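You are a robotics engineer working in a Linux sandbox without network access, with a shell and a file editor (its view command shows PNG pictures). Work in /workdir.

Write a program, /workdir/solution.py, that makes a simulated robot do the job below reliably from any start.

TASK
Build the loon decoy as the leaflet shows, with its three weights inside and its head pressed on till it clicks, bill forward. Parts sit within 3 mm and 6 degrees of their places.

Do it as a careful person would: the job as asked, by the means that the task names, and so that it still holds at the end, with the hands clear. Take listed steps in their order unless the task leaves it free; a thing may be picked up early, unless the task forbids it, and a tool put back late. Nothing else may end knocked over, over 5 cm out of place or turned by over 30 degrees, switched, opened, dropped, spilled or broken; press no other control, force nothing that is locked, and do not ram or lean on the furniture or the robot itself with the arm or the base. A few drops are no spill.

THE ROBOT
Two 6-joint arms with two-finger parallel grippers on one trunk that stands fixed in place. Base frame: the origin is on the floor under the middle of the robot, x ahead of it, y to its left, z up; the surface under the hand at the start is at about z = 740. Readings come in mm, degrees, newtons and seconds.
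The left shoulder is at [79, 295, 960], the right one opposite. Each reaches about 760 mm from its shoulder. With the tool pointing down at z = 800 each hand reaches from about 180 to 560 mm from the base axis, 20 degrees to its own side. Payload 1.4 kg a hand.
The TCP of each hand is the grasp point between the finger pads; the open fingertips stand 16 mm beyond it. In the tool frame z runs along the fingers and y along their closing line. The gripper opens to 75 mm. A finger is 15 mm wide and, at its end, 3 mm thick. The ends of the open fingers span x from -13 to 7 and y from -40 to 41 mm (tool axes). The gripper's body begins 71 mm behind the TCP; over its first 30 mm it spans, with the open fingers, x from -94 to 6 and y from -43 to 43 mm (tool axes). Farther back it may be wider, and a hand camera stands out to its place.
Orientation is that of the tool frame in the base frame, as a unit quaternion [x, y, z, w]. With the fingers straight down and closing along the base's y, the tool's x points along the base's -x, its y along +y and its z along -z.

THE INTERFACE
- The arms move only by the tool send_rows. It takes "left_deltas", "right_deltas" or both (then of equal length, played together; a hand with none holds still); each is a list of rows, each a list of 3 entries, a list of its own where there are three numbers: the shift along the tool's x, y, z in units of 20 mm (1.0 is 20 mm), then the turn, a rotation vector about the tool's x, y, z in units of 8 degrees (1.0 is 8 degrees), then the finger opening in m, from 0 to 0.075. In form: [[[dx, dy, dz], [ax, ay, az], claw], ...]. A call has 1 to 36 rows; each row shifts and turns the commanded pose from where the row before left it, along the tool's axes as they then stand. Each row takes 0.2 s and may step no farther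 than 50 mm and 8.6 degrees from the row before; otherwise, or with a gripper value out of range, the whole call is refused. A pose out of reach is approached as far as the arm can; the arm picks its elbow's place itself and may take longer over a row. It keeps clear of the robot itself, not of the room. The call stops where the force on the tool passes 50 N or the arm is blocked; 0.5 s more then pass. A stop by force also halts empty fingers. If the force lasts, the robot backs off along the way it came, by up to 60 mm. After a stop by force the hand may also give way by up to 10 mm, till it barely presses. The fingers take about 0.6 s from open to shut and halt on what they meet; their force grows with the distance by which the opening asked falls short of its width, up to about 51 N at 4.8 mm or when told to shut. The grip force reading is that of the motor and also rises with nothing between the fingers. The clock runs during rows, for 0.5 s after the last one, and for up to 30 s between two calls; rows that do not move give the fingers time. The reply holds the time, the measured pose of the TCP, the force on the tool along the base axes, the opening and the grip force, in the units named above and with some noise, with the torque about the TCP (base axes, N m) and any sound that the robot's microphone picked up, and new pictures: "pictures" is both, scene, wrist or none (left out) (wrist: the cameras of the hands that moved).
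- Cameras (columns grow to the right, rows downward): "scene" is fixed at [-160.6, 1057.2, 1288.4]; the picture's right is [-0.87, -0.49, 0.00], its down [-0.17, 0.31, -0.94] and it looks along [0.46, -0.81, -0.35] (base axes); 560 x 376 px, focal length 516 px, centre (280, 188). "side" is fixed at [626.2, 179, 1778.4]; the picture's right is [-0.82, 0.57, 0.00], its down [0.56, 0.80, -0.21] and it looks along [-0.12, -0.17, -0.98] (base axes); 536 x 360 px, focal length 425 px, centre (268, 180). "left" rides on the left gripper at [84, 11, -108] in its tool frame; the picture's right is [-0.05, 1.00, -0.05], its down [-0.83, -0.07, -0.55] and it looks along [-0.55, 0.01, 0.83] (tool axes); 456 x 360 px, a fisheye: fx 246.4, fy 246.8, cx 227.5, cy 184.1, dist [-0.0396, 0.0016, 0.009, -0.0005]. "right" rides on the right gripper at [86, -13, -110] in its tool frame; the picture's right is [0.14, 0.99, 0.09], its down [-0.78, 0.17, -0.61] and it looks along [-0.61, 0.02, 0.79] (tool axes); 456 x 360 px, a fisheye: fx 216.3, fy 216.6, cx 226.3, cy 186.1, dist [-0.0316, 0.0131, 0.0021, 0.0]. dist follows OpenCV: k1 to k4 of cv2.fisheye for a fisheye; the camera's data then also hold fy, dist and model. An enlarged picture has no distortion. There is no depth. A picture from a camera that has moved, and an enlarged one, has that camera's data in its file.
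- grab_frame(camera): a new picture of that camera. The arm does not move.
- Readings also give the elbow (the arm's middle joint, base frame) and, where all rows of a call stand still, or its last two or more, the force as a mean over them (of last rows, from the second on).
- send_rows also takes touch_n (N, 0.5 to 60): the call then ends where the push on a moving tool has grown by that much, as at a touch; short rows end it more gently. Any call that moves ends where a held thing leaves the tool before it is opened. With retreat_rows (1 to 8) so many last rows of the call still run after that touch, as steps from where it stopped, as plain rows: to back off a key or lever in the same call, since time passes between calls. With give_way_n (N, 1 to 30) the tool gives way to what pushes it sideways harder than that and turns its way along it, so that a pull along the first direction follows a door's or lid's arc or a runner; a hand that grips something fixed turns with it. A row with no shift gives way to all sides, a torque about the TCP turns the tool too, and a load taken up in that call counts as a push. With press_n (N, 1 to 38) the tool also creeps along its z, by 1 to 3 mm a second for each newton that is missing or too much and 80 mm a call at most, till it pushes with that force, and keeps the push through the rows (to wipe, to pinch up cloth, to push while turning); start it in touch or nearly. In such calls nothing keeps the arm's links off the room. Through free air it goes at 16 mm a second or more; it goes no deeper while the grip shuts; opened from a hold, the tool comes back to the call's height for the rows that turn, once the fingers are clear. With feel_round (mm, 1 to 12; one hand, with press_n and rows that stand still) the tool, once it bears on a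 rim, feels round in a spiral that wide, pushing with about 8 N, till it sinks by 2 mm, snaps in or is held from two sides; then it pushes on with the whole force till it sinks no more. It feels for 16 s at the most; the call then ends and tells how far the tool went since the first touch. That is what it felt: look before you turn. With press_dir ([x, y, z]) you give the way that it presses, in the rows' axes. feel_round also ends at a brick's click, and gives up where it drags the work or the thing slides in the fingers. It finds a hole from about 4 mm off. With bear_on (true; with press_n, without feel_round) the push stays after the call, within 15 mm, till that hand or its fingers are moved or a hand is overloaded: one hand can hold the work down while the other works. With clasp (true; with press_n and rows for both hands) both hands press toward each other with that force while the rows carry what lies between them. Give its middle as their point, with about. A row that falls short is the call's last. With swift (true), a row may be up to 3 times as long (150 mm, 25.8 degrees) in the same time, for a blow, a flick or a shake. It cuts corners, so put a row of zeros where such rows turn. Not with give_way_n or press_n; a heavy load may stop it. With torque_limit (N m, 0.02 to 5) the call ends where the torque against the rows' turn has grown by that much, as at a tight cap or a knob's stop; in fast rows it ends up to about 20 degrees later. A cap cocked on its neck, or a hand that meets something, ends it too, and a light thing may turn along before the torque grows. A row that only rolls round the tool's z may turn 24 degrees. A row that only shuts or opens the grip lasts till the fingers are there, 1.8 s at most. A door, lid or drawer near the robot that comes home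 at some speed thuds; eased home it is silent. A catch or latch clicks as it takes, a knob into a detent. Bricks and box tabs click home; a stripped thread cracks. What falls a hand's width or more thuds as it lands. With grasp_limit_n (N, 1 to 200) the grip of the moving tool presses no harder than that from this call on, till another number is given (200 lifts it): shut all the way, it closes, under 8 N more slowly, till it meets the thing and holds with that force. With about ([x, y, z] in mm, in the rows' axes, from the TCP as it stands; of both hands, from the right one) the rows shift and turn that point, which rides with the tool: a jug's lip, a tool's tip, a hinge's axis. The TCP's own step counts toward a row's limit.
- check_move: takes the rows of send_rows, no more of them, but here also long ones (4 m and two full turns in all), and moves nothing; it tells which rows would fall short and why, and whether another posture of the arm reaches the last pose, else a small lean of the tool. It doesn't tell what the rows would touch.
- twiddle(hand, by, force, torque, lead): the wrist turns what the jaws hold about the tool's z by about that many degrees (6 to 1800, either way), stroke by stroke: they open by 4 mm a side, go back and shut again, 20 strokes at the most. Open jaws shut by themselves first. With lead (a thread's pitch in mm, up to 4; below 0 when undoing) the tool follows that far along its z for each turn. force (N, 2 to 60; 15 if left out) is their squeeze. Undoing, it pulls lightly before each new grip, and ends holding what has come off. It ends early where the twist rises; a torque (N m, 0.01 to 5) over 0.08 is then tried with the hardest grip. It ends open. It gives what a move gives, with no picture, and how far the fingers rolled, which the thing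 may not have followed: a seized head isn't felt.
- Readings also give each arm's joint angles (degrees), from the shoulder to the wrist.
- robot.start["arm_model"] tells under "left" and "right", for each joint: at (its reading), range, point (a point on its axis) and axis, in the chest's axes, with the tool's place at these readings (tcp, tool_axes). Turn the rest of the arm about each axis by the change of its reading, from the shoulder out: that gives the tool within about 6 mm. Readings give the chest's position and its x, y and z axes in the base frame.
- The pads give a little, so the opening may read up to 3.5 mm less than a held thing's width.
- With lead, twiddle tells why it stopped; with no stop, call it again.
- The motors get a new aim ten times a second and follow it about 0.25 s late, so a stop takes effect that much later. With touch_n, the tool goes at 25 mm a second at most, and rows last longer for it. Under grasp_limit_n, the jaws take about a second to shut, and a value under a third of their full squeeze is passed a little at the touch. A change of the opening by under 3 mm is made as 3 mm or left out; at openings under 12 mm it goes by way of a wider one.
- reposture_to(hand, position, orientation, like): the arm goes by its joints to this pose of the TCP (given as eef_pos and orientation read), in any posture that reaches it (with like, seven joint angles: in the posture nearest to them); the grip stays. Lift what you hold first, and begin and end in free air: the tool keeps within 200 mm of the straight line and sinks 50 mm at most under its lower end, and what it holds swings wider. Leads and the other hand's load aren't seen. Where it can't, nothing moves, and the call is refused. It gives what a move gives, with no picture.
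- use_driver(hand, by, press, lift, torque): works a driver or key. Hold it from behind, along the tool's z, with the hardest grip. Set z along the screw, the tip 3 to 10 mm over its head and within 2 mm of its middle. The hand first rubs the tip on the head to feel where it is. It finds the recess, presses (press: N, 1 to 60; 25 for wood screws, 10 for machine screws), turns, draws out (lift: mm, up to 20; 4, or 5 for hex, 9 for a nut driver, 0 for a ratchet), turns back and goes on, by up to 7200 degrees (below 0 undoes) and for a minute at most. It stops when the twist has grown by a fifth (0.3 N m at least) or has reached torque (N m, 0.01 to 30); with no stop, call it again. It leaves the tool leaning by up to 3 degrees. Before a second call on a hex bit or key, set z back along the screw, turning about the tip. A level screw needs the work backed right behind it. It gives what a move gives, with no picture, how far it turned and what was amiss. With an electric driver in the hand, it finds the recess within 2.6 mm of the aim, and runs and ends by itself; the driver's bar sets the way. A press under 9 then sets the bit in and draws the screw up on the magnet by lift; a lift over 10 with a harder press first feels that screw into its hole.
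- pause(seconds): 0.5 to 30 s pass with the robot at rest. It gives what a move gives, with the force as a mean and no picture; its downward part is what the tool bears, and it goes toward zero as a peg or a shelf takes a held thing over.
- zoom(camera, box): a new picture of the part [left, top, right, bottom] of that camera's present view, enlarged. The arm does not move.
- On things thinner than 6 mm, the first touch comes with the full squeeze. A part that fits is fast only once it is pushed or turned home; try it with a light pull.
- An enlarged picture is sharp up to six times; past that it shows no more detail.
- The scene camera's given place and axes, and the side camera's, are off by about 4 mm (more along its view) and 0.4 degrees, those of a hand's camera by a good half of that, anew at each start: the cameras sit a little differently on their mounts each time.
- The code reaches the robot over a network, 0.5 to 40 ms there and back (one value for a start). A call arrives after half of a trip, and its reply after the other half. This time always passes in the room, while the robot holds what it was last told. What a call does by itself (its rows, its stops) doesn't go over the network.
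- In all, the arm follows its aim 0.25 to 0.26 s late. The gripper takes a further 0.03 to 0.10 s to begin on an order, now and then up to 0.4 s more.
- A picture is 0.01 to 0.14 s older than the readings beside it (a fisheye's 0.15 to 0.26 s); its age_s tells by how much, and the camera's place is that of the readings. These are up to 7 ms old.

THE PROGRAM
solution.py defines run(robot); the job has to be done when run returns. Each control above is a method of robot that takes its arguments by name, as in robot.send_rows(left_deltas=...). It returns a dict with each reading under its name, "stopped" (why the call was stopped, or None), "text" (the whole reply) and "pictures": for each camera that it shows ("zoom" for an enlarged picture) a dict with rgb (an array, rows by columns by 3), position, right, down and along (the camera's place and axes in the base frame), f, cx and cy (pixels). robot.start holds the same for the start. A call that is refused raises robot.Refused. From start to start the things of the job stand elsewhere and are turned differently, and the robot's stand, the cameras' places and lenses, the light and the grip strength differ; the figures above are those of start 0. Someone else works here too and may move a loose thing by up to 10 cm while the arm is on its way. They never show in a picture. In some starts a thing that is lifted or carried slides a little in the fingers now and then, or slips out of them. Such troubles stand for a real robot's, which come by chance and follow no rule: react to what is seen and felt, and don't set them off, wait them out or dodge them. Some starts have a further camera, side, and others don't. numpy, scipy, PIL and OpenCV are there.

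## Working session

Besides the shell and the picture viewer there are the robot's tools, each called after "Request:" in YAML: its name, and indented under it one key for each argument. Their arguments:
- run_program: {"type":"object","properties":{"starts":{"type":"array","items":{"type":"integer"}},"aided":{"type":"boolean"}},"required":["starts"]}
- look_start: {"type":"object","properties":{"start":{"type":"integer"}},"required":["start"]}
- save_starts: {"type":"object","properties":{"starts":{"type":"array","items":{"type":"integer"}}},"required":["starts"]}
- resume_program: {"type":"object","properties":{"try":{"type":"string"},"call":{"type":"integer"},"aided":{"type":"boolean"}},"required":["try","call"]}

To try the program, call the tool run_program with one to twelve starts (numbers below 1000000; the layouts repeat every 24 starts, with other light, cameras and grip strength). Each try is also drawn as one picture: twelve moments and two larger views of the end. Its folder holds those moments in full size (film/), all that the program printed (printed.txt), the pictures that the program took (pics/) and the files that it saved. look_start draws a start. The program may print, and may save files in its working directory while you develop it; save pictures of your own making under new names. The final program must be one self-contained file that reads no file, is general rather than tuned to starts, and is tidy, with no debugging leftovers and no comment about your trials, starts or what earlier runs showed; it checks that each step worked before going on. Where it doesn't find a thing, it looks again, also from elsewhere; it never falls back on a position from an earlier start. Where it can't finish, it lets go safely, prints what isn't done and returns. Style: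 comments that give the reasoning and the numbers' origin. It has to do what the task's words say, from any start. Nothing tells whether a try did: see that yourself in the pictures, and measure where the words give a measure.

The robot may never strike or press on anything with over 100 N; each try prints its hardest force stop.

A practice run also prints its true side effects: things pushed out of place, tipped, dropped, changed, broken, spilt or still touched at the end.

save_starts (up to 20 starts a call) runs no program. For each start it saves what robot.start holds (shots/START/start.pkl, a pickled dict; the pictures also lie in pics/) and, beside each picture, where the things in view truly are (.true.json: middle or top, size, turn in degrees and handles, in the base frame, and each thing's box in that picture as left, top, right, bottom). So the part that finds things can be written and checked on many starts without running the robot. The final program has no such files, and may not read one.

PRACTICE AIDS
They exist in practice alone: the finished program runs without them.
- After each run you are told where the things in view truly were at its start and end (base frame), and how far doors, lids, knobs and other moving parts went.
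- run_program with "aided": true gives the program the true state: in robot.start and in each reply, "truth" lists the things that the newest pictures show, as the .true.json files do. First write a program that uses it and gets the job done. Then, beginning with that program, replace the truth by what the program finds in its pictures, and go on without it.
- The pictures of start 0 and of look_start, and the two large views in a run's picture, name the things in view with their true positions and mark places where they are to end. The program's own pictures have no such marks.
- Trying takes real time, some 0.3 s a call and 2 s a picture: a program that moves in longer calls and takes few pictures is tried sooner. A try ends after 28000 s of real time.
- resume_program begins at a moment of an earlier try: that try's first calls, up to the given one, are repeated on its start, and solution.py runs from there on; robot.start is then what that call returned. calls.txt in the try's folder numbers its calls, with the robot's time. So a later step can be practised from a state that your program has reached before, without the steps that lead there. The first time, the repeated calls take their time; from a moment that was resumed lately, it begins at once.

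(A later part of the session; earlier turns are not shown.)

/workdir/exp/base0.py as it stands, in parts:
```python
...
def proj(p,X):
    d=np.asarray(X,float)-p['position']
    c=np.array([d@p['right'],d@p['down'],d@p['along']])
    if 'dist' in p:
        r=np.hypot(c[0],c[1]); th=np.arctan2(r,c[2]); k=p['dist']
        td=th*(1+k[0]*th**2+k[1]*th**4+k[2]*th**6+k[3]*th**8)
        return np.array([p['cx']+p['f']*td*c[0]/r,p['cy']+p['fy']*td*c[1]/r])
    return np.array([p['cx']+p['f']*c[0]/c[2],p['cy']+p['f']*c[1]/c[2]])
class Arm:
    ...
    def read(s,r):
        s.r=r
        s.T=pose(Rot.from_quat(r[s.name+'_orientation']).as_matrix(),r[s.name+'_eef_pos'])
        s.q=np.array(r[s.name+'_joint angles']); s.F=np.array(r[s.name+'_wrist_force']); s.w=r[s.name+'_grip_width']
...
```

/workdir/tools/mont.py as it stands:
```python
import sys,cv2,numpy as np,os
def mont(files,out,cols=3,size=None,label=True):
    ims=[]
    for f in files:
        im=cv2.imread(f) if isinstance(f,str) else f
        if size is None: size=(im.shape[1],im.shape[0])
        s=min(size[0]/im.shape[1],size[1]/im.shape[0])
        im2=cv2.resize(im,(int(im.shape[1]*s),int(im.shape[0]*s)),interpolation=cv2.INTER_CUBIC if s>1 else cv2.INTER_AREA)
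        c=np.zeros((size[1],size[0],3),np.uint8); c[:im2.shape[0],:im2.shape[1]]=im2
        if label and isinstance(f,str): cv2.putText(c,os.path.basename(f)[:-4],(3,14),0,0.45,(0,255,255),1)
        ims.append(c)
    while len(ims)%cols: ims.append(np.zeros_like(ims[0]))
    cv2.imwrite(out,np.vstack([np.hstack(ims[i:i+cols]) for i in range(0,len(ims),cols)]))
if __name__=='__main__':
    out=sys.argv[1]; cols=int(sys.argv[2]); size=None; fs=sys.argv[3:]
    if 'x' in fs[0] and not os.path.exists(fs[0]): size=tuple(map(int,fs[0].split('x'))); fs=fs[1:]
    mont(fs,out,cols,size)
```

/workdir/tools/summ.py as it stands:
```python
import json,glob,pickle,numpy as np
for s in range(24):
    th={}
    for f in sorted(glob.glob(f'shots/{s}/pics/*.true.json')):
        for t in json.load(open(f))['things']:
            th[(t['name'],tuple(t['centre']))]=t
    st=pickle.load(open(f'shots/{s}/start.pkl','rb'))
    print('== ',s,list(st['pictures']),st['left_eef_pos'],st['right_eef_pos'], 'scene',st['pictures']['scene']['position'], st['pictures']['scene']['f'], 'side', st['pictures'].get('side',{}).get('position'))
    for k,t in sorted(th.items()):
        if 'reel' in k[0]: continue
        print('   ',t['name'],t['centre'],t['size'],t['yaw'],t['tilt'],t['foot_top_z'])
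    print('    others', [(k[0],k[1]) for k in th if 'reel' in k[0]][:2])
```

Request:
run_program:
  starts: [2,3,6,7,9,11,17,23]
  aided: true

```text
start 2: the program ran to its end; ended at 167 s after 121 calls; force stops 0; side effects: none; picture: runs/007_start2/film.png
truly, at the start (base frame, mm): decoy hull middle [506.0, -66.0, 770.0], turned -71.0 degrees; decoy wing middle [487.0, 207.0, 744.0], turned -81.0 degrees; decoy wing middle [346.0, 190.0, 744.0], turned -109.0 degrees; ballast weight middle [334.0, -357.0, 745.0], turned 9.0 degrees; ballast weight middle [316.0, -90.0, 745.0], turned 4.0 degrees; ballast weight middle [642.0, -205.0, 745.0], turned -109.0 degrees; decoy back middle [591.0, 188.0, 754.0], turned 125.0 degrees; decoy tail middle [623.0, -12.0, 744.0], turned -114.0 degrees; striped collar middle [344.0, -182.0, 740.0], turned -23.0 degrees; decoy head middle [580.0, -402.0, 745.0], turned 149.0 degrees; reel rung middle [371.0, 360.0, 762.0], turned -80.0 degrees; reel rung middle [432.0, 364.0, 762.0], turned -31.0 degrees; reel rung middle [377.0, 481.0, 762.0], turned -98.0 degrees; reel knob middle [549.0, 399.0, 742.0], turned -46.0 degrees
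truly, at the end (base frame, mm): decoy hull middle [506.0, -66.0, 770.0], turned -71.0 degrees; decoy wing middle [487.0, 207.0, 744.0], turned -81.0 degrees; decoy wing middle [346.0, 190.0, 744.0], turned -109.0 degrees; ballast weight middle [334.0, -357.0, 745.0], turned 9.0 degrees; ballast weight middle [316.0, -90.0, 745.0], turned 4.0 degrees; ballast weight middle [642.0, -205.0, 745.0], turned -109.0 degrees; decoy back middle [591.0, 188.0, 754.0], turned 125.0 degrees; decoy tail middle [623.0, -12.0, 744.0], turned -114.0 degrees; striped collar middle [344.0, -182.0, 740.0], turned -23.0 degrees; decoy head middle [580.0, -402.0, 745.0], turned 149.0 degrees; reel rung middle [377.0, 481.0, 762.0], turned -98.0 degrees; reel rung middle [371.0, 360.0, 762.0], turned -80.0 degrees; reel wall plate middle [441.0, 602.0, 795.0], turned -76.0 degrees; reel rung middle [432.0, 364.0, 762.0], turned -31.0 degrees
04.5]
left t 118.1 cmd [491.92 -56.28 853.26] err [-0.32  0.28  3.14] [-0.19 -0.01  0.08] F [0.1 0.5 1.2] q [ 35.2  58.8   0.   46.6  62.8  90.1 104.5]
left t 119.1 cmd [485.29 -51.7  892.44] err [ 0.31 -0.5  -2.24] [-0.03 -0.04  0.09] F [-0.4 -0.1 -0.6] q [ 35.2  56.5   0.   43.3  68.6  90.1 104.5]
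left t 131.0 cmd [488.74 -53.87 893.21] err [-0.44  0.87 -1.61] [0.02 0.22 0.27] F [-0.8  0.7 -0.4] q [  44.2   61.2    0.    33.9   75.6   91.4 -108.1]
left t 132.3 cmd [494.26 -57.75 853.78] err [-0.46  0.85  0.22] [0.02 0.22 0.27] F [ 0.6 -0.1 -0.2] q [  44.1   62.9    0.    39.2   68.5   91.4 -108.2]
left t 133.3 cmd [488.74 -53.87 893.21] err [ 0.46  0.47 -3.41] [-0.05  0.08  0.14] F [-0.1  0.4 -0.9] q [  44.2   61.4    0.    33.9   75.3   91.4 -108.2]
left t 139.9 cmd [487.37 210.88 868.94] err [-0.57  0.72 -0.84] [ 0.06  0.03 -0.21] F [-5.1  0.9 -0.2] q [ 9.9 51.5  0.  55.9 72.5 88.3 11.3]
left t 141.2 cmd [487.25 209.64 828.96] err [-0.85  0.46  0.34] [ 0.06  0.03 -0.21] F [ 1.3  0.7 -0.3] q [10.1 53.   0.  62.1 64.8 88.3 11.5]
left t 142.2 cmd [487.37 210.88 868.94] err [-0.37  0.02 -4.14] [ 0.06  0.15 -0.1 ] F [ 0.2 -0.7 -2.1] q [10.  51.8  0.  56.1 72.1 88.3 11.5]
left t 145.5 cmd [344.78 191.79 868.98] err [-0.68  0.11 -0.58] [-0.08  0.15  0.29] F [ 2.5 -1.2  0.3] q [ 25.1  18.8   0.  108.5  52.   89.3 -34.1]
left t 147.1 cmd [345.17 191.22 828.99] err [-0.47 -0.22  0.61] [-0.19 -0.05  0.19] F [0.5 0.9 1.6] q [ 25.2  22.6   0.  112.9  43.4  89.3 -34.1]
left t 148.3 cmd [344.78 191.79 868.98] err [-0.78  0.01 -2.08] [-0.23  0.11  0.19] F [-0.3 -0.8 -0.9] q [ 25.2  18.7   0.  108.8  51.5  89.3 -34.1]
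left t 152.6 cmd [563.01 188.74 875.83] err [ 0.69 -0.14  0.47] [-0.13 -0.33 -0.53] F [-6.3  1.5 -0.8] q [11.1 60.3  0.  36.9 69.7 91.9 24.6]
left t 153.9 cmd [571.97 188.5  836.84] err [-0.97 -0.3   1.46] [-0.09  0.03 -0.3 ] F [ 0.3 -0.3  0.3] q [10.9 63.5  0.  39.3 64.4 91.9 24.7]
left t 154.9 cmd [563.01 188.74 875.83] err [ 0.39  0.26 -2.53] [-0.09  0.03 -0.3 ] F [ 5.3 -1.   0.2] q [11.  60.7  0.  36.8 69.7 91.9 24.8]
left t 158.7 cmd [337.27 145.65 940.32] err [-0.87  1.05 -0.42] [0.25 0.04 0.5 ] F [-0.4  0.  -0.9] q [30.  19.9  0.  90.3 69.9 90.2 -6.1]
left t 160.4 cmd [337.27 145.65 940.32] err [-0.87  1.05 -0.32] [ 0.21 -0.07  0.5 ] F [ 0.7  1.1 -0.2] q [30.  19.8  0.  90.3 69.9 90.2 -6.1] w 75.0
left t 166.8 cmd [129.7  560.83 996.22] err [ 0.1   1.17 -1.12] [-0.25  0.12 -0.08] F [ 0.8  0.6 -0.7] q [-75.    0.4   0.   99.8  70.   90.1  -0.1]

start 3: the program ran to its end; ended at 156 s after 115 calls; force stops 0; side effects: none; picture: runs/007_start3/film.png
truly, at the start (base frame, mm): decoy hull middle [507.0, -28.0, 775.0], turned -76.0 degrees; decoy wing middle [506.0, 272.0, 748.0], turned -81.0 degrees; decoy wing middle [344.0, 127.0, 748.0], turned -68.0 degrees; ballast weight middle [327.0, -53.0, 750.0], turned -71.0 degrees; ballast weight middle [389.0, -337.0, 750.0], turned -48.0 degrees; ballast weight middle [419.0, -265.0, 750.0], turned -39.0 degrees; decoy back middle [567.0, 332.0, 759.0], turned -92.0 degrees; decoy tail middle [647.0, 45.0, 748.0], turned -122.0 degrees; striped collar middle [405.0, -131.0, 744.0], turned 30.0 degrees; decoy head middle [521.0, -294.0, 749.0], turned 45.0 degrees; reel rung middle [426.0, 365.0, 766.0], turned -130.0 degrees; reel rung middle [362.0, 410.0, 766.0], turned -140.0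 degrees; reel rung middle [415.0, 417.0, 766.0], turned -114.0 degrees
truly, at the end (base frame, mm): decoy hull middle [507.0, -28.0, 775.0], turned -76.0 degrees; decoy wing middle [506.0, 272.0, 748.0], turned -81.0 degrees; decoy wing middle [344.0, 127.0, 748.0], turned -68.0 degrees; ballast weight middle [327.0, -53.0, 750.0], turned -71.0 degrees; ballast weight middle [389.0, -337.0, 750.0], turned -48.0 degrees; ballast weight middle [419.0, -265.0, 750.0], turned -39.0 degrees; decoy back middle [567.0, 332.0, 759.0], turned -92.0 degrees; decoy tail middle [647.0, 45.0, 748.0], turned -122.0 degrees; striped collar middle [405.0, -131.0, 744.0], turned 30.0 degrees; decoy head middle [521.0, -294.0, 749.0], turned 45.0 degrees; reel rung middle [362.0, 410.0, 766.0], turned -140.0 degrees; reel rung middle [415.0, 417.0, 766.0], turned -114.0 degrees; reel wall plate middle [431.0, 609.0, 799.0], turned -113.0 degrees; reel rung middle [443.0, 456.0, 766.0], turned -104.0 degrees; reel rung middle [426.0, 365.0, 766.0], turned -130.0 degrees
t t 109.0 cmd [490.78 -15.89 898.35] err [-1.28 -0.21  0.75] [ 0.31 -0.06 -0.27] F [ 4.  -1.1  1.2] q [31.4 57.1  0.  39.4 74.4 89.3 92.3]
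left t 110.3 cmd [495.96 -19.77 858.88] err [-2.46  0.47  3.72] [ 0.24  0.04 -0.12] F [ 0.9 -1.   0.7] q [31.4 58.2  0.  45.6 67.1 89.3 92.4]
left t 111.3 cmd [490.78 -15.89 898.35] err [-1.08  0.39 -0.65] [ 0.24  0.04 -0.12] F [-0.2 -0.2 -1.1] q [31.3 56.7  0.  40.4 73.7 89.3 92.3]
left t 112.7 cmd [498.64 -22.99 859.44] err [-0.34  0.29  2.86] [-0.41 -0.28 -0.22] F [ 0.8 -0.3  0.6] q [31.7 63.3  0.  35.6 74.  89.9 97.7]
left t 121.5 cmd [504.98 271.77 873.  ] err [-1.68 -0.57  2.5 ] [ 0.   -0.1   0.18] F [-4.8  0.4 -0.8] q [  7.9  49.2   0.   58.4  71.9  90.2 -46.2]
left t 122.8 cmd [505.3  271.84 833.  ] err [-2.8   0.36  3.7 ] [-0.05  0.06  0.28] F [ 0.  -1.1  0.7] q [  7.8  50.5   0.   64.9  64.2  90.2 -46.2]
left t 123.8 cmd [504.98 271.77 873.  ] err [-1.68  0.93  0.4 ] [0.1  0.11 0.38] F [-1.1 -0.3 -1.1] q [  7.7  49.4   0.   58.5  71.8  90.2 -46.2]
left t 126.6 cmd [342.15 130.14 872.95] err [-1.35  0.96  2.35] [ 0.27  0.09 -0.13] F [ 2.  -0.4  0.5] q [ 32.4  24.    0.   99.3  55.3  89.5 -12.2]
left t 128.1 cmd [342.74 129.14 832.96] err [-2.44  0.36  3.44] [ 0.18 -0.12 -0.23] F [ 0.9 -0.6  0.7] q [ 32.6  27.2   0.  104.1  47.1  89.4 -12.1]
left t 129.3 cmd [342.15 130.14 872.95] err [-1.25 -0.74  0.55] [ 0.18 -0.13 -0.38] F [-0.5 -0.6 -1.8] q [ 32.6  24.2   0.   99.5  54.8  89.4 -12.1]
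left t 133.7 cmd [562.47 326.82 843.73] err [0.43 0.18 4.37] [-0.24 -0.32  0.39] F [-4.9 -0.2 -0.4] q [  2.2  66.    0.   33.3  77.4  93.4 -55.4]
left t 135.9 cmd [596.52  78.21 857.42] err [-3.52  3.19 -2.32] [ 0.52  0.43 -0.27] F [-0.9  0.1 -0.3] q [ 23.2  58.3   0.   48.2  45.7  85.3 -31.3]
left t 137.5 cmd [612.67  67.57 822.4 ] err [1.23 0.33 4.2 ] [ 0.05 -0.51 -0.34] F [-5.5  2.2 -0.1] q [ 23.6  67.5   0.   37.3  46.1  85.3 -31. ]
left t 138.7 cmd [596.52  78.21 857.42] err [-3.62  2.19 -0.72] [ 0.6   0.68 -0.07] F [ 5.5 -2.7  0.3] q [ 23.3  58.6   0.   47.3  46.4  85.3 -31.1]
left t 147.2 cmd [363.14  76.53 940.51] err [-1.34 -0.73  2.19] [ 0.01  0.   -0.17] F [ 1.7 -1.  -1. ] q [ 30.2  19.9   0.   89.6  70.6  90.  107.3]
left t 149.3 cmd [363.14  76.53 940.51] err [-1.84 -0.23  1.89] [ 0.02  0.16 -0.17] F [-0.6  0.5 -1. ] q [ 30.1  19.8   0.   89.7  70.6  89.9 107.3] w 0.0
left t 155.8 cmd [130.03 560.81 996.38] err [-0.73 -1.51  3.02] [ 0.14 -0.03  0.24] F [0.7 1.1 0.4] q [-75.1  -0.4   0.   99.7  70.6  90.1   0.3]

start 6: the program ran to its end; ended at 177 s after 124 calls; force stops 0; side effects: none; picture: runs/007_start6/film.png
truly, at the start (base frame, mm): decoy hull middle [474.0, -246.0, 772.0], turned -120.0 degrees; decoy wing middle [567.0, -19.0, 746.0], turned -82.0 degrees; decoy wing middle [379.0, 66.0, 746.0], turned -128.0 degrees; ballast weight middle [604.0, -358.0, 747.0], turned 165.0 degrees; ballast weight middle [330.0, -309.0, 747.0], turned -53.0 degrees; ballast weight middle [274.0, -274.0, 747.0], turned 126.0 degrees; decoy back middle [648.0, -65.0, 756.0], turned 77.0 degrees; decoy tail middle [484.0, -488.0, 746.0], turned -22.0 degrees; striped collar middle [325.0, -171.0, 742.0], turned 115.0 degrees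; decoy head middle [260.0, -398.0, 747.0], turned -32.0 degrees; reel rung middle [437.0, 311.0, 764.0], turned -145.0 degrees; reel rung middle [552.0, 307.0, 764.0], turned -149.0 degrees; reel rung middle [536.0, 262.0, 764.0], turned -160.0 degrees; reel wall plate middle [603.0, 466.0, 797.0], turned -138.0 degrees; reel rung middle [594.0, 187.0, 764.0], turned -108.0 degrees; decoy leaflet middle [734.0, -345.0, 866.0], turned -106.0 degrees
truly, at the end (base frame, mm): decoy hull middle [474.0, -246.0, 772.0], turned -120.0 degrees; decoy wing middle [567.0, -19.0, 746.0], turned -82.0 degrees; decoy wing middle [379.0, 66.0, 746.0], turned -128.0 degrees; ballast weight middle [604.0, -358.0, 747.0], turned 165.0 degrees; ballast weight middle [330.0, -309.0, 747.0], turned -53.0 degrees; ballast weight middle [274.0, -274.0, 747.0], turned 126.0 degrees; decoy back middle [648.0, -65.0, 756.0], turned 77.0 degrees; decoy tail middle [484.0, -488.0, 746.0], turned -22.0 degrees; striped collar middle [325.0, -171.0, 742.0], turned 115.0 degrees; decoy head middle [260.0, -398.0, 747.0], turned -32.0 degrees
.3  3.3  0.9] q [ 50.7  69.6   0.   32.8  50.1  93.4 110.6]
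left t 129.5 cmd [ 431.88 -206.12  882.73] err [-0.98  0.12 -1.63] [0.18 0.24 0.01] F [ 2.4 -2.6 -1.3] q [ 50.9  60.6   0.   43.2  49.1  93.4 110.6]
left t 139.6 cmd [ 450.73 -178.39  874.51] err [-0.13  0.09  1.39] [-0.07  0.13  0.39] F [ 3.  -2.2  0.6] q [ 51.6  58.    0.   48.2  40.4  79.2 -68.5]
left t 141.3 cmd [ 458.17 -200.04  841.7 ] err [ 0.83 -0.16  3.  ] [-0.31 -0.2  -0.18] F [-4.   4.6  0.2] q [ 52.3  67.9   0.   36.4  41.9  79.3 -68.3]
left t 142.6 cmd [ 450.73 -178.39  874.51] err [-1.33  1.69 -2.21] [0.16 0.23 0.33] F [ 1.9 -4.5  0.7] q [ 51.6  57.9   0.   49.   40.1  79.2 -68.5]
left t 145.5 cmd [ 438.96 -196.59  881.34] err [-0.96 -0.11 -0.74] [-0.2   0.3   0.09] F [-2.6  4.1 -1.3] q [  56.7   57.1    0.    51.4   42.6   90.7 -110.8]
left t 147.0 cmd [ 450.17 -212.41  846.35] err [-0.77  0.11  2.35] [-0.19  0.19  0.11] F [-0.3 -0.5  0.7] q [  56.6   65.6    0.    42.3   43.    90.8 -110.9]
left t 148.2 cmd [ 438.96 -196.59  881.34] err [-0.16 -0.81 -1.54] [-0.08  0.2   0.13] F [-1.9  1.7 -0.4] q [  56.7   57.5    0.    50.8   42.7   90.8 -110.9]
left t 157.6 cmd [ 411.56 -204.7   872.13] err [-2.46  1.   -2.23] [ 0.42  0.07 -0.52] F [ 4.3 -5.7 -0.4] q [ 55.5  58.4   0.   48.   39.1 102.8  52.7]
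left t 159.3 cmd [ 431.53 -217.92  840.09] err [-0.33 -0.58  3.21] [-0.3  -0.4   0.34] F [-1.6  2.5 -0.5] q [ 54.6  69.1   0.   33.9  41.8 102.8  52.7]
left t 160.7 cmd [ 411.56 -204.7   872.13] err [-1.26  1.   -1.83] [ 0.36  0.22 -0.32] F [ 3.8 -4.6 -0.1] q [ 55.4  58.8   0.   47.4  39.5 102.8  52.9]
left t 164.0 cmd [380.87  63.97 870.97] err [-0.17  0.43 -0.77] [ 0.21 -0.08 -0.29] F [ 3.3 -1.4  0.1] q [ 30.5  29.    0.   93.1  59.   90.5 107.9]
left t 165.6 cmd [380.27  64.62 830.98] err [-1.07  1.18  2.92] [ 0.21 -0.08 -0.29] F [ 0.4 -0.5  1.2] q [ 30.5  31.6   0.   98.1  51.5  90.5 108. ]
left t 166.7 cmd [380.87  63.97 870.97] err [-0.87  1.33 -0.37] [ 0.14  0.01 -0.29] F [ 0.4 -0.2 -1.5] q [ 30.5  28.9   0.   93.3  59.2  90.5 108. ]
left t 168.2 cmd [364.43  76.28 940.3 ] err [-0.53 -0.58 -0.7 ] [ 0.14 -0.17 -0.43] F [ 0.8 -0.4 -0.6] q [ 30.2  20.    0.   90.2  69.8  90.2 109.1]
left t 170.4 cmd [364.43  76.28 940.3 ] err [-0.53 -0.78 -0.7 ] [ 0.14 -0.17 -0.1 ] F [-0.5 -0.2 -0.7] q [ 30.3  20.    0.   90.2  69.8  90.2 109.5] w 30.7
left t 176.9 cmd [129.8  560.96 996.19] err [-0.4   0.64 -0.09] [-0.    0.16  0.09] F [ 0.7  0.4 -0.3] q [-75.1   0.2   0.   99.8  70.   90.1   0. ]

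start 7: the program ran to its end; ended at 186 s after 123 calls; force stops 0; side effects: none; picture: runs/007_start7/film.png
truly, at the start (base frame, mm): decoy hull middle [549.0, -244.0, 779.0], turned -98.0 degrees; decoy wing middle [654.0, -52.0, 753.0], turned -144.0 degrees; decoy wing middle [456.0, -46.0, 753.0], turned -105.0 degrees; ballast weight middle [335.0, -245.0, 754.0], turned -49.0 degrees; ballast weight middle [406.0, -294.0, 754.0], turned 134.0 degrees; ballast weight middle [484.0, -453.0, 754.0], turned -115.0 degrees; decoy back middle [657.0, -263.0, 763.0], turned -82.0 degrees; decoy tail middle [384.0, -172.0, 753.0], turned 151.0 degrees; striped collar middle [250.0, -460.0, 748.0], turned 112.0 degrees; decoy head middle [567.0, -557.0, 754.0], turned 71.0 degrees; reel rung middle [548.0, 269.0, 771.0], turned -104.0 degrees
truly, at the end (base frame, mm): decoy hull middle [549.0, -244.0, 779.0], turned -98.0 degrees; decoy wing middle [654.0, -52.0, 753.0], turned -144.0 degrees; decoy wing middle [456.0, -46.0, 753.0], turned -105.0 degrees; ballast weight middle [335.0, -245.0, 754.0], turned -49.0 degrees; ballast weight middle [406.0, -294.0, 754.0], turned 134.0 degrees; ballast weight middle [484.0, -453.0, 754.0], turned -115.0 degrees; decoy back middle [657.0, -263.0, 763.0], turned -82.0 degrees; decoy tail middle [384.0, -172.0, 753.0], turned 151.0 degrees; striped collar middle [250.0, -460.0, 748.0], turned 112.0 degrees; decoy head middle [567.0, -557.0, 754.0], turned 71.0 degrees
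   0.   89.7  70.2  89.9 -65.3] w 29.5
right t 128.1 cmd [ 129.63 -561.12  996.55] err [ 2.77 -1.48  0.95] [-0.01  0.07  0.77] F [-0.4  1.5 -1.6] q [-74.5   0.6   0.   99.1  70.3  90.1  -0.3]
left t 135.6 cmd [ 485.13 -190.66  872.26] err [-1.13  1.26  0.84] [-0.12  0.29  0.11] F [-3.7  5.6  0.2] q [  55.5   57.3    0.    60.5   21.7  100.2 -101.7]
left t 137.4 cmd [ 505.58 -207.73  842.41] err [-0.68  0.03  2.99] [-0.54 -0.37  0.36] F [-2.9  4.7  0.2] q [  54.9   67.8    0.    46.9   23.9  100.1 -102.2]
left t 138.8 cmd [ 485.13 -190.66  872.26] err [-1.93  0.16 -2.66] [ 0.46  0.3  -0.25] F [ 3.4 -4.9 -0.3] q [  55.5   57.9    0.    59.8   22.2  100.1 -102.1]
left t 150.5 cmd [ 473.84 -198.65  867.96] err [-0.94  0.95 -2.96] [ 0.12  0.21 -0.13] F [-0.2 -0.8 -0.5] q [ 50.1  53.1   0.   69.9  14.2 103.1 109.7]
left t 152.0 cmd [ 497.9  -213.16  839.49] err [1.8  0.46 3.41] [-0.82 -0.53  0.51] F [-3.4  3.5  0.6] q [ 49.1  62.1   0.   58.8  15.1 102.8 109.4]
left t 153.2 cmd [ 473.84 -198.65  867.96] err [-1.14  1.25 -3.46] [ 0.19  0.3  -0.02] F [ 4.  -5.1 -0.7] q [ 50.1  53.1   0.   70.   14.3 103.  109.7]
left t 164.7 cmd [ 483.6  -189.36  870.42] err [0.2  1.46 0.68] [-0.32 -0.04  0.38] F [-2.6  3.1 -0.1] q [ 55.6  57.2   0.   61.3  19.4 100.8 -94.5]
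left t 166.5 cmd [ 504.53 -206.85  841.17] err [0.27 0.65 3.53] [-0.61 -0.48  0.48] F [-4.   5.8  0.1] q [ 55.   67.6   0.   47.5  22.1 100.6 -95.1]
left t 167.9 cmd [ 483.6  -189.36  870.42] err [-0.5   0.76 -4.02] [ 0.36  0.27 -0.11] F [ 4.4 -4.5 -1.5] q [ 55.7  57.9   0.   60.6  20.1 100.6 -94.9]
left t 170.0 cmd [ 523.62 -166.11  873.45] err [0.68 0.21 2.25] [-0.55 -0.44  0.24] F [-1.3  1.3  0.6] q [  44.3   59.8    0.    50.8   31.1   72.5 -101.3]
left t 172.0 cmd [ 531.74 -191.02  843.23] err [ 1.16 -0.38  3.37] [-0.55 -0.35 -0.18] F [-3.5  3.4 -0.1] q [  45.4   71.7    0.    34.1   35.7   72.8 -100.9]
left t 173.8 cmd [ 523.62 -166.11  873.45] err [-1.12  2.01 -1.55] [0.23 0.41 0.32] F [ 5.6 -5.2 -0.2] q [  44.3   60.3    0.    50.    32.5   72.4 -101.4]
left t 176.9 cmd [390.78 159.12 940.63] err [-0.18 -0.62 -2.73] [-0.1  -0.06 -0.33] F [ 1.5 -2.  -0.5] q [ 30.1  19.9   0.   90.6  69.3  89.9 -84.6]
left t 179.3 cmd [390.78 159.12 940.63] err [ 0.02 -0.22 -2.43] [-0.26 -0.03 -0.08] F [-0.5  0.3 -1.8] q [ 30.   20.    0.   90.5  69.4  89.8 -84.5] w 0.0
left t 185.7 cmd [129.98 560.69 996.52] err [ 0.52  1.31 -0.52] [-0.07  0.11 -0.16] F [-0.1  1.6  0.7] q [-74.9   0.4   0.   99.7  70.1  90.   -0.1]

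start 9: the program ran to its end; ended at 173 s after 122 calls; force stops 0; side effects: none; picture: runs/007_start9/film.png
truly, at the start (base frame, mm): decoy hull middle [479.0, -218.0, 783.0], turned -170.0 degrees; decoy wing middle [525.0, 96.0, 757.0], turned -95.0 degrees; decoy wing middle [340.0, 125.0, 757.0], turned -109.0 degrees; ballast weight middle [400.0, -357.0, 758.0], turned 104.0 degrees; ballast weight middle [537.0, -525.0, 758.0], turned 26.0 degrees; ballast weight middle [504.0, -395.0, 758.0], turned -22.0 degrees; decoy back middle [590.0, 164.0, 767.0], turned -102.0 degrees; decoy tail middle [643.0, -445.0, 757.0], turned -156.0 degrees; striped collar middle [643.0, -11.0, 753.0], turned 15.0 degrees; decoy head middle [245.0, -456.0, 758.0], turned -95.0 degrees; reel rung middle [480.0, 392.0, 775.0], turned -84.0 degrees; reel rung middle [418.0, 261.0, 775.0], turned -129.0 degrees; reel rung middle [484.0, 329.0, 775.0], turned -130.0 degrees; reel wall plate middle [467.0, 548.0, 808.0], turned -67.0 degrees; reel rung middle [490.0, 263.0, 775.0], turned -143.0 degrees; pegged disc middle [488.0, 706.0, 760.0], turned -93.0 degrees
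truly, at the end (base frame, mm): decoy hull middle [382.0, -201.0, 783.0], turned -167.0 degrees; decoy wing middle [525.0, 96.0, 757.0], turned -95.0 degrees; decoy wing middle [340.0, 125.0, 757.0], turned -109.0 degrees; ballast weight middle [400.0, -357.0, 758.0], turned 104.0 degrees; ballast weight middle [537.0, -525.0, 758.0], turned 26.0 degrees; ballast weight middle [504.0, -395.0, 758.0], turned -22.0 degrees; decoy back middle [590.0, 164.0, 767.0], turned -102.0 degrees; decoy tail middle [643.0, -445.0, 757.0], turned -156.0 degrees; striped collar middle [643.0, -11.0, 753.0], turned 15.0 degrees; decoy head middle [245.0, -456.0, 758.0], turned -95.0 degrees; reel wall plate middle [467.0, 548.0, 808.0], turned -67.0 degrees; reel rung middle [480.0, 392.0, 775.0], turned -84.0 degrees
4.7   86.  -110.6]
left t 107.4 cmd [ 454.7  -171.38  896.4 ] err [ 0.8  -0.32 -1.7 ] [0.06 0.15 0.17] F [ 4.  -5.9  0. ] q [  52.7   60.     0.    39.8   55.8   85.9 -110.6]
left t 118.6 cmd [ 429.04 -183.26  892.19] err [-0.04  0.06  0.11] [ 0.03  0.01 -0.35] F [-0.9  0.2 -0.6] q [50.6 56.7  0.  46.3 48.8 97.4 88.6]
left t 120.1 cmd [ 445.03 -194.37  857.25] err [-0.53 -0.33  2.55] [-0.14 -0.1   0.04] F [-4.7  4.6 -0.4] q [50.1 64.7  0.  38.5 48.4 97.4 88.6]
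left t 121.3 cmd [ 429.04 -183.26  892.19] err [ 0.16  0.16 -0.89] [ 0.08  0.17 -0.26] F [ 4.4 -5.4  0.5] q [50.5 57.   0.  45.9 49.1 97.4 88.6]
left t 131.8 cmd [ 429.85 -179.8   891.4 ] err [0.65 0.7  0.6 ] [-0.01  0.16  0.13] F [-2.7  4.6  0.2] q [ 59.2  55.3   0.   52.6  44.1 100.3 -96.8]
left t 133.1 cmd [ 445.59 -192.02  856.71] err [-1.29  0.82  0.89] [0.21 0.21 0.17] F [-3.2  4.7 -0.2] q [ 58.6  63.1   0.   45.6  43.5 100.3 -97.4]
left t 134.1 cmd [ 429.85 -179.8   891.4 ] err [ 0.95 -0.5  -1.5 ] [ 0.22  0.09 -0.42] F [ 3.5 -4.9  0.3] q [ 59.2  55.7   0.   52.3  44.1 100.3 -97.4]
left t 143.2 cmd [518.41  94.52 841.73] err [ 1.59 -0.02  1.77] [ 0.12 -0.11 -0.32] F [-5.   3.  -0.2] q [21.  65.8  0.  33.8 76.5 92.7 53.6]
left t 147.1 cmd [337.84 125.54 881.98] err [0.86 0.26 2.52] [0.15 0.07 0.34] F [ 2.6 -0.9  0.9] q [28.2 22.8  0.  98.9 57.5 90.4 31.4]
left t 148.6 cmd [338.53 125.37 841.99] err [1.07 0.03 2.41] [ 0.05 -0.27  0.34] F [ 0.  -0.1  1.1] q [ 28.2  26.    0.  104.   48.8  90.4  31.4]
left t 149.8 cmd [337.84 125.54 881.98] err [ 1.06  1.16 -0.18] [ 0.16 -0.04  0.22] F [-0.1 -0.7 -1.6] q [28.1 22.8  0.  99.6 56.6 90.4 31.2]
left t 153.9 cmd [563.07 153.78 888.64] err [ 2.03 -1.78  2.66] [-0.21 -0.56 -0.53] F [-5.7  1.9 -0.7] q [14.8 63.8  0.  26.6 78.1 97.5 55.1]
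left t 155.3 cmd [571.69 157.06 849.72] err [-1.19 -0.86 -1.02] [ 0.1   0.41 -0.09] F [ 5.4 -1.2  0.1] q [14.2 64.7  0.  34.6 70.1 97.5 55.1]
left t 156.2 cmd [563.07 153.78 888.64] err [ 0.33  0.02 -1.44] [ 0.05  0.02 -0.47] F [-1.4  1.  -1.6] q [14.7 63.5  0.  28.  77.6 97.6 55.1]
left t 164.7 cmd [390.44 159.68 940.43] err [ 1.16  0.22 -0.03] [0.44 0.15 0.31] F [ 1.9 -1.1 -0.1] q [ 30.   20.6   0.   89.3  70.4  90.2 -83.3]
left t 166.8 cmd [390.44 159.68 940.43] err [1.26 0.42 0.47] [ 0.15 -0.04  0.06] F [-1.3  1.2  0.1] q [ 29.9  20.3   0.   89.5  70.3  90.2 -83.6] w 0.0
left t 173.3 cmd [130.22 560.77 996.3 ] err [2.68 0.83 0.9 ] [-0.07  0.12 -0.31] F [-0.3  1.5  0.9] q [-74.3   0.4   0.   99.3  70.3  90.2   0.2]

start 11: the program ran to its end; ended at 182 s after 120 calls; force stops 0; side effects: none; picture: runs/007_start11/film.png
truly, at the start (base frame, mm): decoy hull middle [422.0, 93.0, 785.0], turned -160.0 degrees; decoy wing middle [478.0, 276.0, 758.0], turned -97.0 degrees; decoy wing middle [369.0, 253.0, 758.0], turned -108.0 degrees; ballast weight middle [669.0, -256.0, 759.0], turned -69.0 degrees; ballast weight middle [398.0, -305.0, 759.0], turned 104.0 degrees; ballast weight middle [614.0, -227.0, 759.0], turned -162.0 degrees; decoy back middle [223.0, 237.0, 769.0], turned -49.0 degrees; decoy tail middle [554.0, -54.0, 758.0], turned 127.0 degrees; striped collar middle [297.0, -102.0, 754.0], turned 52.0 degrees; decoy head middle [539.0, -328.0, 759.0], turned -3.0 degrees; reel rung middle [325.0, 480.0, 776.0], turned -133.0 degrees
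truly, at the end (base frame, mm): decoy hull middle [422.0, 93.0, 785.0], turned -160.0 degrees; decoy wing middle [478.0, 276.0, 758.0], turned -97.0 degrees; decoy wing middle [369.0, 253.0, 758.0], turned -108.0 degrees; ballast weight middle [669.0, -256.0, 759.0], turned -69.0 degrees; ballast weight middle [398.0, -305.0, 759.0], turned 104.0 degrees; ballast weight middle [614.0, -227.0, 759.0], turned -162.0 degrees; decoy back middle [223.0, 237.0, 769.0], turned -49.0 degrees; decoy tail middle [554.0, -54.0, 758.0], turned 127.0 degrees; striped collar middle [297.0, -102.0, 754.0], turned 52.0 degrees; decoy head middle [539.0, -328.0, 759.0], turned -3.0 degrees; reel rung middle [325.0, 480.0, 776.0], turned -133.0 degrees; reel rung middle [388.0, 567.0, 776.0], turned -71.0 degrees; reel rung middle [413.0, 511.0, 776.0], turned -33.0 degrees; reel wall plate middle [389.0, 719.0, 809.0], turned -119.0 degrees; reel rung middle [455.0, 540.0, 776.0], turned -35.0 degrees
1  1.52] [-0.19 -0.13  0.39] F [ 0.  -0.3  1.8] q [  35.3   34.2    0.    84.7   62.2   89.4 -101.7]
left t 139.9 cmd [424.83  92.24 909.97] err [-0.23  0.66 -2.57] [-0.02  0.06  0.35] F [-0.6 -0.2 -0.6] q [  35.3   33.     0.    78.3   70.1   89.4 -101.8]
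left t 140.8 cmd [418.8   92.05 909.95] err [-0.2  -0.05 -1.05] [-0.19  0.33 -0.22] F [ 3.2 -1.9 -0.4] q [ 36.5  30.5   0.   82.2  66.5  90.9 -97. ]
left t 142.3 cmd [419.82  92.36 869.97] err [-0.02 -0.36  1.43] [-0.42 -0.02 -0.07] F [-0.8 -0.2  1.1] q [ 36.4  32.3   0.   88.1  58.4  90.9 -96.9]
left t 143.5 cmd [418.8   92.05 909.95] err [ 0.   -0.35 -2.05] [-0.36  0.14 -0.22] F [ 0.1  0.5 -0.3] q [ 36.5  30.5   0.   82.5  66.1  90.9 -97. ]
left t 145.4 cmd [478.53 273.54 882.97] err [-0.63 -0.04  0.53] [ 0.33 -0.12 -0.25] F [ 2.5 -0.1  0.4] q [ 10.2  36.1   0.   79.2  65.   91.4 -83.3]
left t 146.8 cmd [478.36 274.34 842.98] err [-0.06  0.66  1.42] [ 0.33 -0.12 -0.01] F [-1.2 -0.2  0.2] q [ 10.   38.6   0.   84.4  57.4  91.4 -83.3]
left t 147.7 cmd [478.53 273.54 882.97] err [-1.23  0.06 -1.87] [ 0.41 -0.04 -0.25] F [ 0.4 -0.5 -2.5] q [ 10.2  36.2   0.   79.6  64.7  91.4 -83.3]
left t 151.6 cmd [370.95 249.22 882.93] err [-1.25  0.48 -0.83] [-0.22  0.06 -0.22] F [-0.3  0.3 -0.5] q [ 13.1  22.4   0.  100.6  58.3  91.3 -23.2]
left t 153.1 cmd [370.33 250.43 842.95] err [-1.03 -0.03  0.95] [-0.14 -0.09  0.25] F [ 0.  -0.1  1.4] q [ 12.9  25.6   0.  105.4  50.2  91.3 -23. ]
left t 154.3 cmd [370.95 249.22 882.93] err [-0.25  0.48 -1.63] [-0.07  0.13  0.03] F [-0.1 -0.7 -1.3] q [ 13.   22.7   0.  100.3  58.3  91.3 -23. ]
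left t 161.0 cmd [226.43 239.09 893.94] err [ 0.87 -0.79  0.16] [ 0.16 -0.08 -0.18] F [ 2.   0.4 -0.1] q [  5.3 -20.2   0.  141.   60.6  89.  101.1]
left t 162.5 cmd [225.33 238.41 853.96] err [-0.23 -0.41  0.14] [ 0.07  0.16 -0.26] F [-0.2  0.2  1.1] q [  5.4 -16.2   0.  148.3  49.5  89.  101.2]
left t 163.7 cmd [226.43 239.09 893.94] err [-0.43 -0.69 -0.74] [ 0.07  0.16 -0.02] F [-0.1 -0.7 -0.9] q [  5.3 -20.4   0.  141.3  60.6  89.  101.3]
left t 174.0 cmd [381.35 162.6  940.32] err [-0.85 -0.8   0.08] [-0.26 -0.21  0.46] F [-1.1  1.3 -0.9] q [ 30.2  19.6   0.   90.4  69.6  90.  -70.8]
left t 175.7 cmd [381.35 162.6  940.32] err [-0.85 -0.8   0.08] [-0.26 -0.21  0.46] F [-1.7  1.5 -0.8] q [ 30.2  19.6   0.   90.4  69.6  90.  -70.8] w 74.9
left t 182.1 cmd [129.78 560.97 996.23] err [-0.58 -0.47 -0.63] [ 0.16  0.16 -0.18] F [1.2 1.3 1.2] q [-75.   -0.2   0.  100.4  69.7  90.1  -0.2]

start 17: the program ran to its end; ended at 156 s after 121 calls; force stops 0; side effects: none; picture: runs/007_start17/film.png
truly, at the start (base frame, mm): decoy hull middle [422.0, -27.0, 779.0], turned -158.0 degrees; decoy wing middle [550.0, 198.0, 753.0], turned -86.0 degrees; decoy wing middle [469.0, 163.0, 753.0], turned -85.0 degrees; ballast weight middle [334.0, -277.0, 754.0], turned 32.0 degrees; ballast weight middle [570.0, -283.0, 754.0], turned 66.0 degrees; ballast weight middle [359.0, -213.0, 754.0], turned -49.0 degrees; decoy back middle [662.0, 154.0, 763.0], turned -67.0 degrees; decoy tail middle [598.0, -40.0, 753.0], turned 103.0 degrees; striped collar middle [582.0, -180.0, 749.0], turned -3.0 degrees; decoy head middle [467.0, -385.0, 754.0], turned 71.0 degrees; reel rung middle [451.0, 380.0, 771.0], turned -130.0 degrees; reel rung middle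 [486.0, 500.0, 771.0], turned -78.0 degrees; reel rung middle [506.0, 359.0, 771.0], turned -54.0 degrees; reel wall plate middle [454.0, 638.0, 804.0], turned -97.0 degrees; reel rung middle [564.0, 516.0, 771.0], turned -93.0 degrees
truly, at the end (base frame, mm): decoy hull middle [422.0, -27.0, 779.0], turned -158.0 degrees; decoy wing middle [550.0, 198.0, 753.0], turned -86.0 degrees; decoy wing middle [469.0, 163.0, 753.0], turned -85.0 degrees; ballast weight middle [334.0, -277.0, 754.0], turned 32.0 degrees; ballast weight middle [570.0, -283.0, 754.0], turned 66.0 degrees; ballast weight middle [359.0, -213.0, 754.0], turned -49.0 degrees; decoy back middle [662.0, 154.0, 763.0], turned -67.0 degrees; decoy tail middle [598.0, -40.0, 753.0], turned 103.0 degrees; striped collar middle [582.0, -180.0, 749.0], turned -3.0 degrees; decoy head middle [467.0, -385.0, 754.0], turned 71.0 degrees; reel wall plate middle [454.0, 638.0, 804.0], turned -97.0 degrees; reel rung middle [486.0, 500.0, 771.0], turned -78.0 degrees; reel rung middle [451.0, 380.0, 771.0], turned -130.0 degrees
.21] F [ 0.2  0.5 -0.8] q [38.  56.2  0.  39.6 82.4 91.  70.8]
left t 110.6 cmd [423.57 -26.25 863.98] err [-1.07  1.35  0.92] [0.2  0.04 0.28] F [-2.   1.2  0.2] q [36.7 61.5  0.  38.  81.1 89.1 68.8]
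left t 112.8 cmd [417.93 -28.87 903.92] err [-1.03  1.37 -1.72] [-0.05  0.21 -0.21] F [ 4.7 -4.   0.5] q [38.  50.1  0.  50.4 78.7 91.6 96.7]
left t 114.3 cmd [419.23 -28.27 863.95] err [-0.83 -0.73  2.15] [-0.29 -0.05 -0.22] F [-0.9 -0.2  1.8] q [38.  50.5  0.  57.9 70.5 91.6 96.8]
left t 115.4 cmd [417.93 -28.87 903.92] err [-0.23 -0.93 -3.02] [-0.15  0.16 -0.37] F [-0.2 -0.1 -0.2] q [38.1 50.6  0.  49.9 78.6 91.6 96.8]
left t 117.0 cmd [421.21 -25.21 903.98] err [ 1.29 -0.29  0.32] [ 0.03 -0.44  0.05] F [-5.4  2.3 -1.7] q [36.8 56.1  0.  39.1 83.7 89.8 79.8]
left t 118.5 cmd [421.46 -25.78 863.99] err [ 0.24  0.78 -0.29] [ 0.27 -0.11  0.05] F [ 1.2 -1.   0.7] q [36.8 55.3  0.  49.9 74.2 89.8 79.8]
left t 119.6 cmd [421.21 -25.21 903.98] err [ 1.79  0.81 -1.28] [ 0.2  -0.25  0.16] F [-2.8  1.6 -0.4] q [36.6 56.1  0.  39.5 83.5 89.8 79.7]
left t 122.1 cmd [548.48 196.44 837.97] err [ 2.42 -1.14  1.03] [-0.11 -0.04  0.44] F [-4.6  0.7 -0.9] q [ 7.9 68.1  0.  30.6 80.2 91.1 63. ]
left t 131.2 cmd [469.07 161.19 877.99] err [ 0.43  0.91 -1.89] [0.19 0.03 0.41] F [ 3.8 -2.3 -0.6] q [ 24.8  37.8   0.   78.1  64.6  90.9 -94. ]
left t 132.5 cmd [469.05 161.77 837.99] err [-0.25  1.53  1.01] [ 0.25 -0.07  0.26] F [ 0.2 -1.   0.6] q [ 24.7  39.9   0.   83.4  57.2  90.9 -94.3]
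left t 133.4 cmd [469.07 161.19 877.99] err [ 1.13  2.21 -1.19] [0.19 0.03 0.26] F [ 1.7 -1.  -1.5] q [ 24.6  37.8   0.   77.9  64.9  90.9 -94.4]
left t 141.9 cmd [607.42 152.54 875.45] err [ 0.18 -0.14  1.15] [ 0.1   0.22 -0.63] F [-2.9  0.   0. ] q [13.4 55.   0.  49.5 50.5 96.2 52.6]
left t 143.2 cmd [624.89 153.   839.47] err [-1.09  0.6  -0.27] [ 0.22  0.56 -0.12] F [-5.2  1.8 -0.9] q [12.9 62.2  0.  44.1 49.  96.2 52.6]
left t 144.1 cmd [607.42 152.54 875.45] err [ 2.08 -0.14 -1.55] [-0.01 -0.17 -0.09] F [ 6.6 -1.4  0.3] q [13.4 55.2  0.  49.9 49.6 96.4 53. ]
left t 147.4 cmd [332.22 137.22 940.57] err [ 2.48 -0.42 -0.87] [ 0.2  -0.15  0.31] F [ 0.7 -0.6 -0.3] q [30.  20.6  0.  89.5 70.  90.3  6.5]
left t 149.7 cmd [332.22 137.22 940.57] err [ 1.78 -1.32 -0.37] [ 0.2  -0.15  0.08] F [ 2.1 -1.2  0.2] q [30.2 20.4  0.  89.4 70.1 90.3  6.4] w 0.0
left t 156.1 cmd [129.79 560.82 996.45] err [-1.19  0.58  0.85] [0.27 0.36 0.29] F [1.2 1.5 0.8] q [-75.1  -0.2   0.   99.9  70.1  90.4   0.2]

start 23: the program ran to its end; ended at 171 s after 118 calls; force stops 0; side effects: none; picture: runs/007_start23/film.png
truly, at the start (base frame, mm): decoy hull middle [378.0, -51.0, 786.0], turned -92.0 degrees; decoy wing middle [730.0, 198.0, 760.0], turned -96.0 degrees; decoy wing middle [556.0, 221.0, 760.0], turned -78.0 degrees; ballast weight middle [710.0, -158.0, 761.0], turned 100.0 degrees; ballast weight middle [550.0, -409.0, 761.0], turned -32.0 degrees; ballast weight middle [516.0, -281.0, 761.0], turned -29.0 degrees; decoy back middle [530.0, -3.0, 770.0], turned -105.0 degrees; decoy tail middle [661.0, 18.0, 760.0], turned 168.0 degrees; striped collar middle [469.0, -253.0, 756.0], turned 132.0 degrees; decoy head middle [669.0, -346.0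, 761.0], turned 134.0 degrees; reel rung middle [488.0, 414.0, 778.0], turned -97.0 degrees; reel rung middle [487.0, 464.0, 778.0], turned -94.0 degrees; reel rung middle [588.0, 452.0, 778.0], turned -67.0 degrees; reel rung middle [642.0, 354.0, 778.0], turned -52.0 degrees
truly, at the end (base frame, mm): decoy hull middle [378.0, -51.0, 786.0], turned -92.0 degrees; decoy wing middle [730.0, 198.0, 760.0], turned -96.0 degrees; decoy wing middle [556.0, 221.0, 760.0], turned -78.0 degrees; ballast weight middle [710.0, -158.0, 761.0], turned 100.0 degrees; ballast weight middle [550.0, -409.0, 761.0], turned -32.0 degrees; ballast weight middle [516.0, -281.0, 761.0], turned -29.0 degrees; decoy back middle [530.0, -3.0, 770.0], turned -105.0 degrees; decoy tail middle [661.0, 18.0, 760.0], turned 168.0 degrees; striped collar middle [469.0, -253.0, 756.0], turned 132.0 degrees; decoy head middle [669.0, -346.0, 761.0], turned 134.0 degrees; reel rung middle [487.0, 464.0, 778.0], turned -94.0 degrees; reel rung middle [488.0, 414.0, 778.0], turned -97.0 degrees
7 108.3]
left t 126.0 cmd [378.36 -50.31 871.  ] err [0.34 0.11 0.8 ] [ 0.11 -0.33 -0.49] F [0.8 0.4 0.6] q [ 42.6  44.9   0.   66.8  68.   89.7 108.6]
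left t 127.2 cmd [378.52 -49.98 911.  ] err [-0.02  0.88 -3.8 ] [ 0.24 -0.11 -0.49] F [-0.1 -0.6 -1.1] q [ 42.5  44.2   0.   60.   75.8  89.7 108.5]
left t 137.4 cmd [376.63 -49.88 910.99] err [ 0.27  1.68 -0.39] [0.07 0.01 0.67] F [-2.   2.3 -1.8] q [ 52.8  52.9   0.   43.6  82.7  90.3 -69.6]
left t 138.9 cmd [377.07 -50.23 870.99] err [-0.47  1.33 -1.19] [0.27 0.11 0.41] F [ 1.7 -3.5  0.3] q [ 52.9  52.9   0.   53.   73.7  90.3 -69.7]
left t 140.1 cmd [376.63 -49.88 910.99] err [0.07 0.08 0.61] [-0.13 -0.11  0.25] F [-3.   4.5 -1.1] q [ 52.9  53.    0.   43.3  82.7  90.3 -69.8]
left t 143.4 cmd [656.73 207.33 860.83] err [0.17 0.57 1.97] [ 0.34 -0.05 -0.59] F [1.6 0.3 0.9] q [ 13.1  54.3   0.   59.5  30.1  93.4 -54.3]
left t 145.0 cmd [680.18 204.35 828.57] err [1.02 0.95 2.93] [ 0.03 -0.47 -0.13] F [-3.1  0.   0.8] q [ 12.8  63.8   0.   48.8  31.   93.3 -54. ]
left t 146.2 cmd [656.73 207.33 860.83] err [-0.83  1.47 -1.83] [ 0.27  0.4  -0.39] F [ 7.3 -1.9 -1.4] q [ 13.   54.7   0.   59.3  30.3  93.3 -54. ]
left t 149.5 cmd [550.88 220.09 884.89] err [0.82 1.81 2.01] [ 0.2  -0.38  0.36] F [-1.9 -0.3 -0.5] q [ 14.2  61.3   0.   33.4  82.8  91.3 -69.5]
left t 151.0 cmd [552.52 220.39 844.93] err [-1.12  2.51 -0.43] [0.25 0.19 0.36] F [ 4.6 -2.2 -0.1] q [ 14.1  60.9   0.   43.8  73.4  91.3 -69.6]
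left t 152.2 cmd [550.88 220.09 884.89] err [1.32 1.71 1.51] [ 0.12 -0.46  0.36] F [-4.8  1.9  0. ] q [ 14.2  61.4   0.   33.2  82.8  91.3 -69.6]
left t 155.2 cmd [605.88  60.07 864.02] err [-0.68  2.83 -2.02] [ 0.83  0.23 -0.11] F [ 1.5 -0.2 -0.6] q [ 25.3  54.2   0.   57.4  35.9  83.9 -56.3]
left t 156.7 cmd [623.52  46.61 830.74] err [0.88 0.99 2.06] [ 0.32 -0.44 -0.34] F [-5.4  2.3 -0.2] q [ 25.8  62.7   0.   48.2  35.7  83.9 -55.9]
left t 157.9 cmd [605.88  60.07 864.02] err [-0.98  1.63 -1.92] [0.68 0.18 0.13] F [ 5.1 -2.5  0.1] q [ 25.4  54.2   0.   57.4  35.8  83.8 -56. ]
left t 162.0 cmd [332.79 137.57 940.47] err [-0.39 -0.17 -1.57] [-0.09  0.14 -0.43] F [ 2.  -0.2 -0.3] q [30.  20.1  0.  90.2 69.8 89.9  5.2]
left t 164.1 cmd [332.79 137.57 940.47] err [-0.39  0.03 -1.17] [ 0.22 -0.05  0.01] F [ 0.3  0.1 -0.2] q [30.1 20.1  0.  90.2 69.8 90.2  5.6] w 30.0
left t 170.6 cmd [130.25 560.82 996.34] err [-0.45  0.68 -0.14] [ 0.14 -0.04  0.25] F [ 0.  -1.5 -1. ] q [-75.1   0.    0.  100.   69.9  90.    0.2]
```

```bash
cd /workdir
cat > /tmp/g.py <<'E'
import pickle,sys,numpy as np,cv2
sys.path.insert(0,'tools'); from mont import mont
exec(open('exp/base0.py').read())
ims=[]
for s in [2,3,6,7,11,17,23,9]:
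    L=pickle.load(open(f'runs/007_start{s}/log.pkl','rb'))
    for g in L['grip'][0::3]:
        p=g['zoom']; im=(255*(p['rgb'][:,:,::-1]/255.)**.6).astype(np.uint8).copy(); T=g['T']
        o=proj(p,T[:3,3])
        for k,c in enumerate([(0,0,255),(0,255,0),(255,0,0)]):
            cv2.line(im,tuple(o.astype(int)),tuple(proj(p,T[:3,3]+30*T[:3,k]).astype(int)),c,1)
        ims.append(im)
mont(ims[:12],'v/a.png',3)
E
python3 /tmp/g.py
```

```text
(no output)
```

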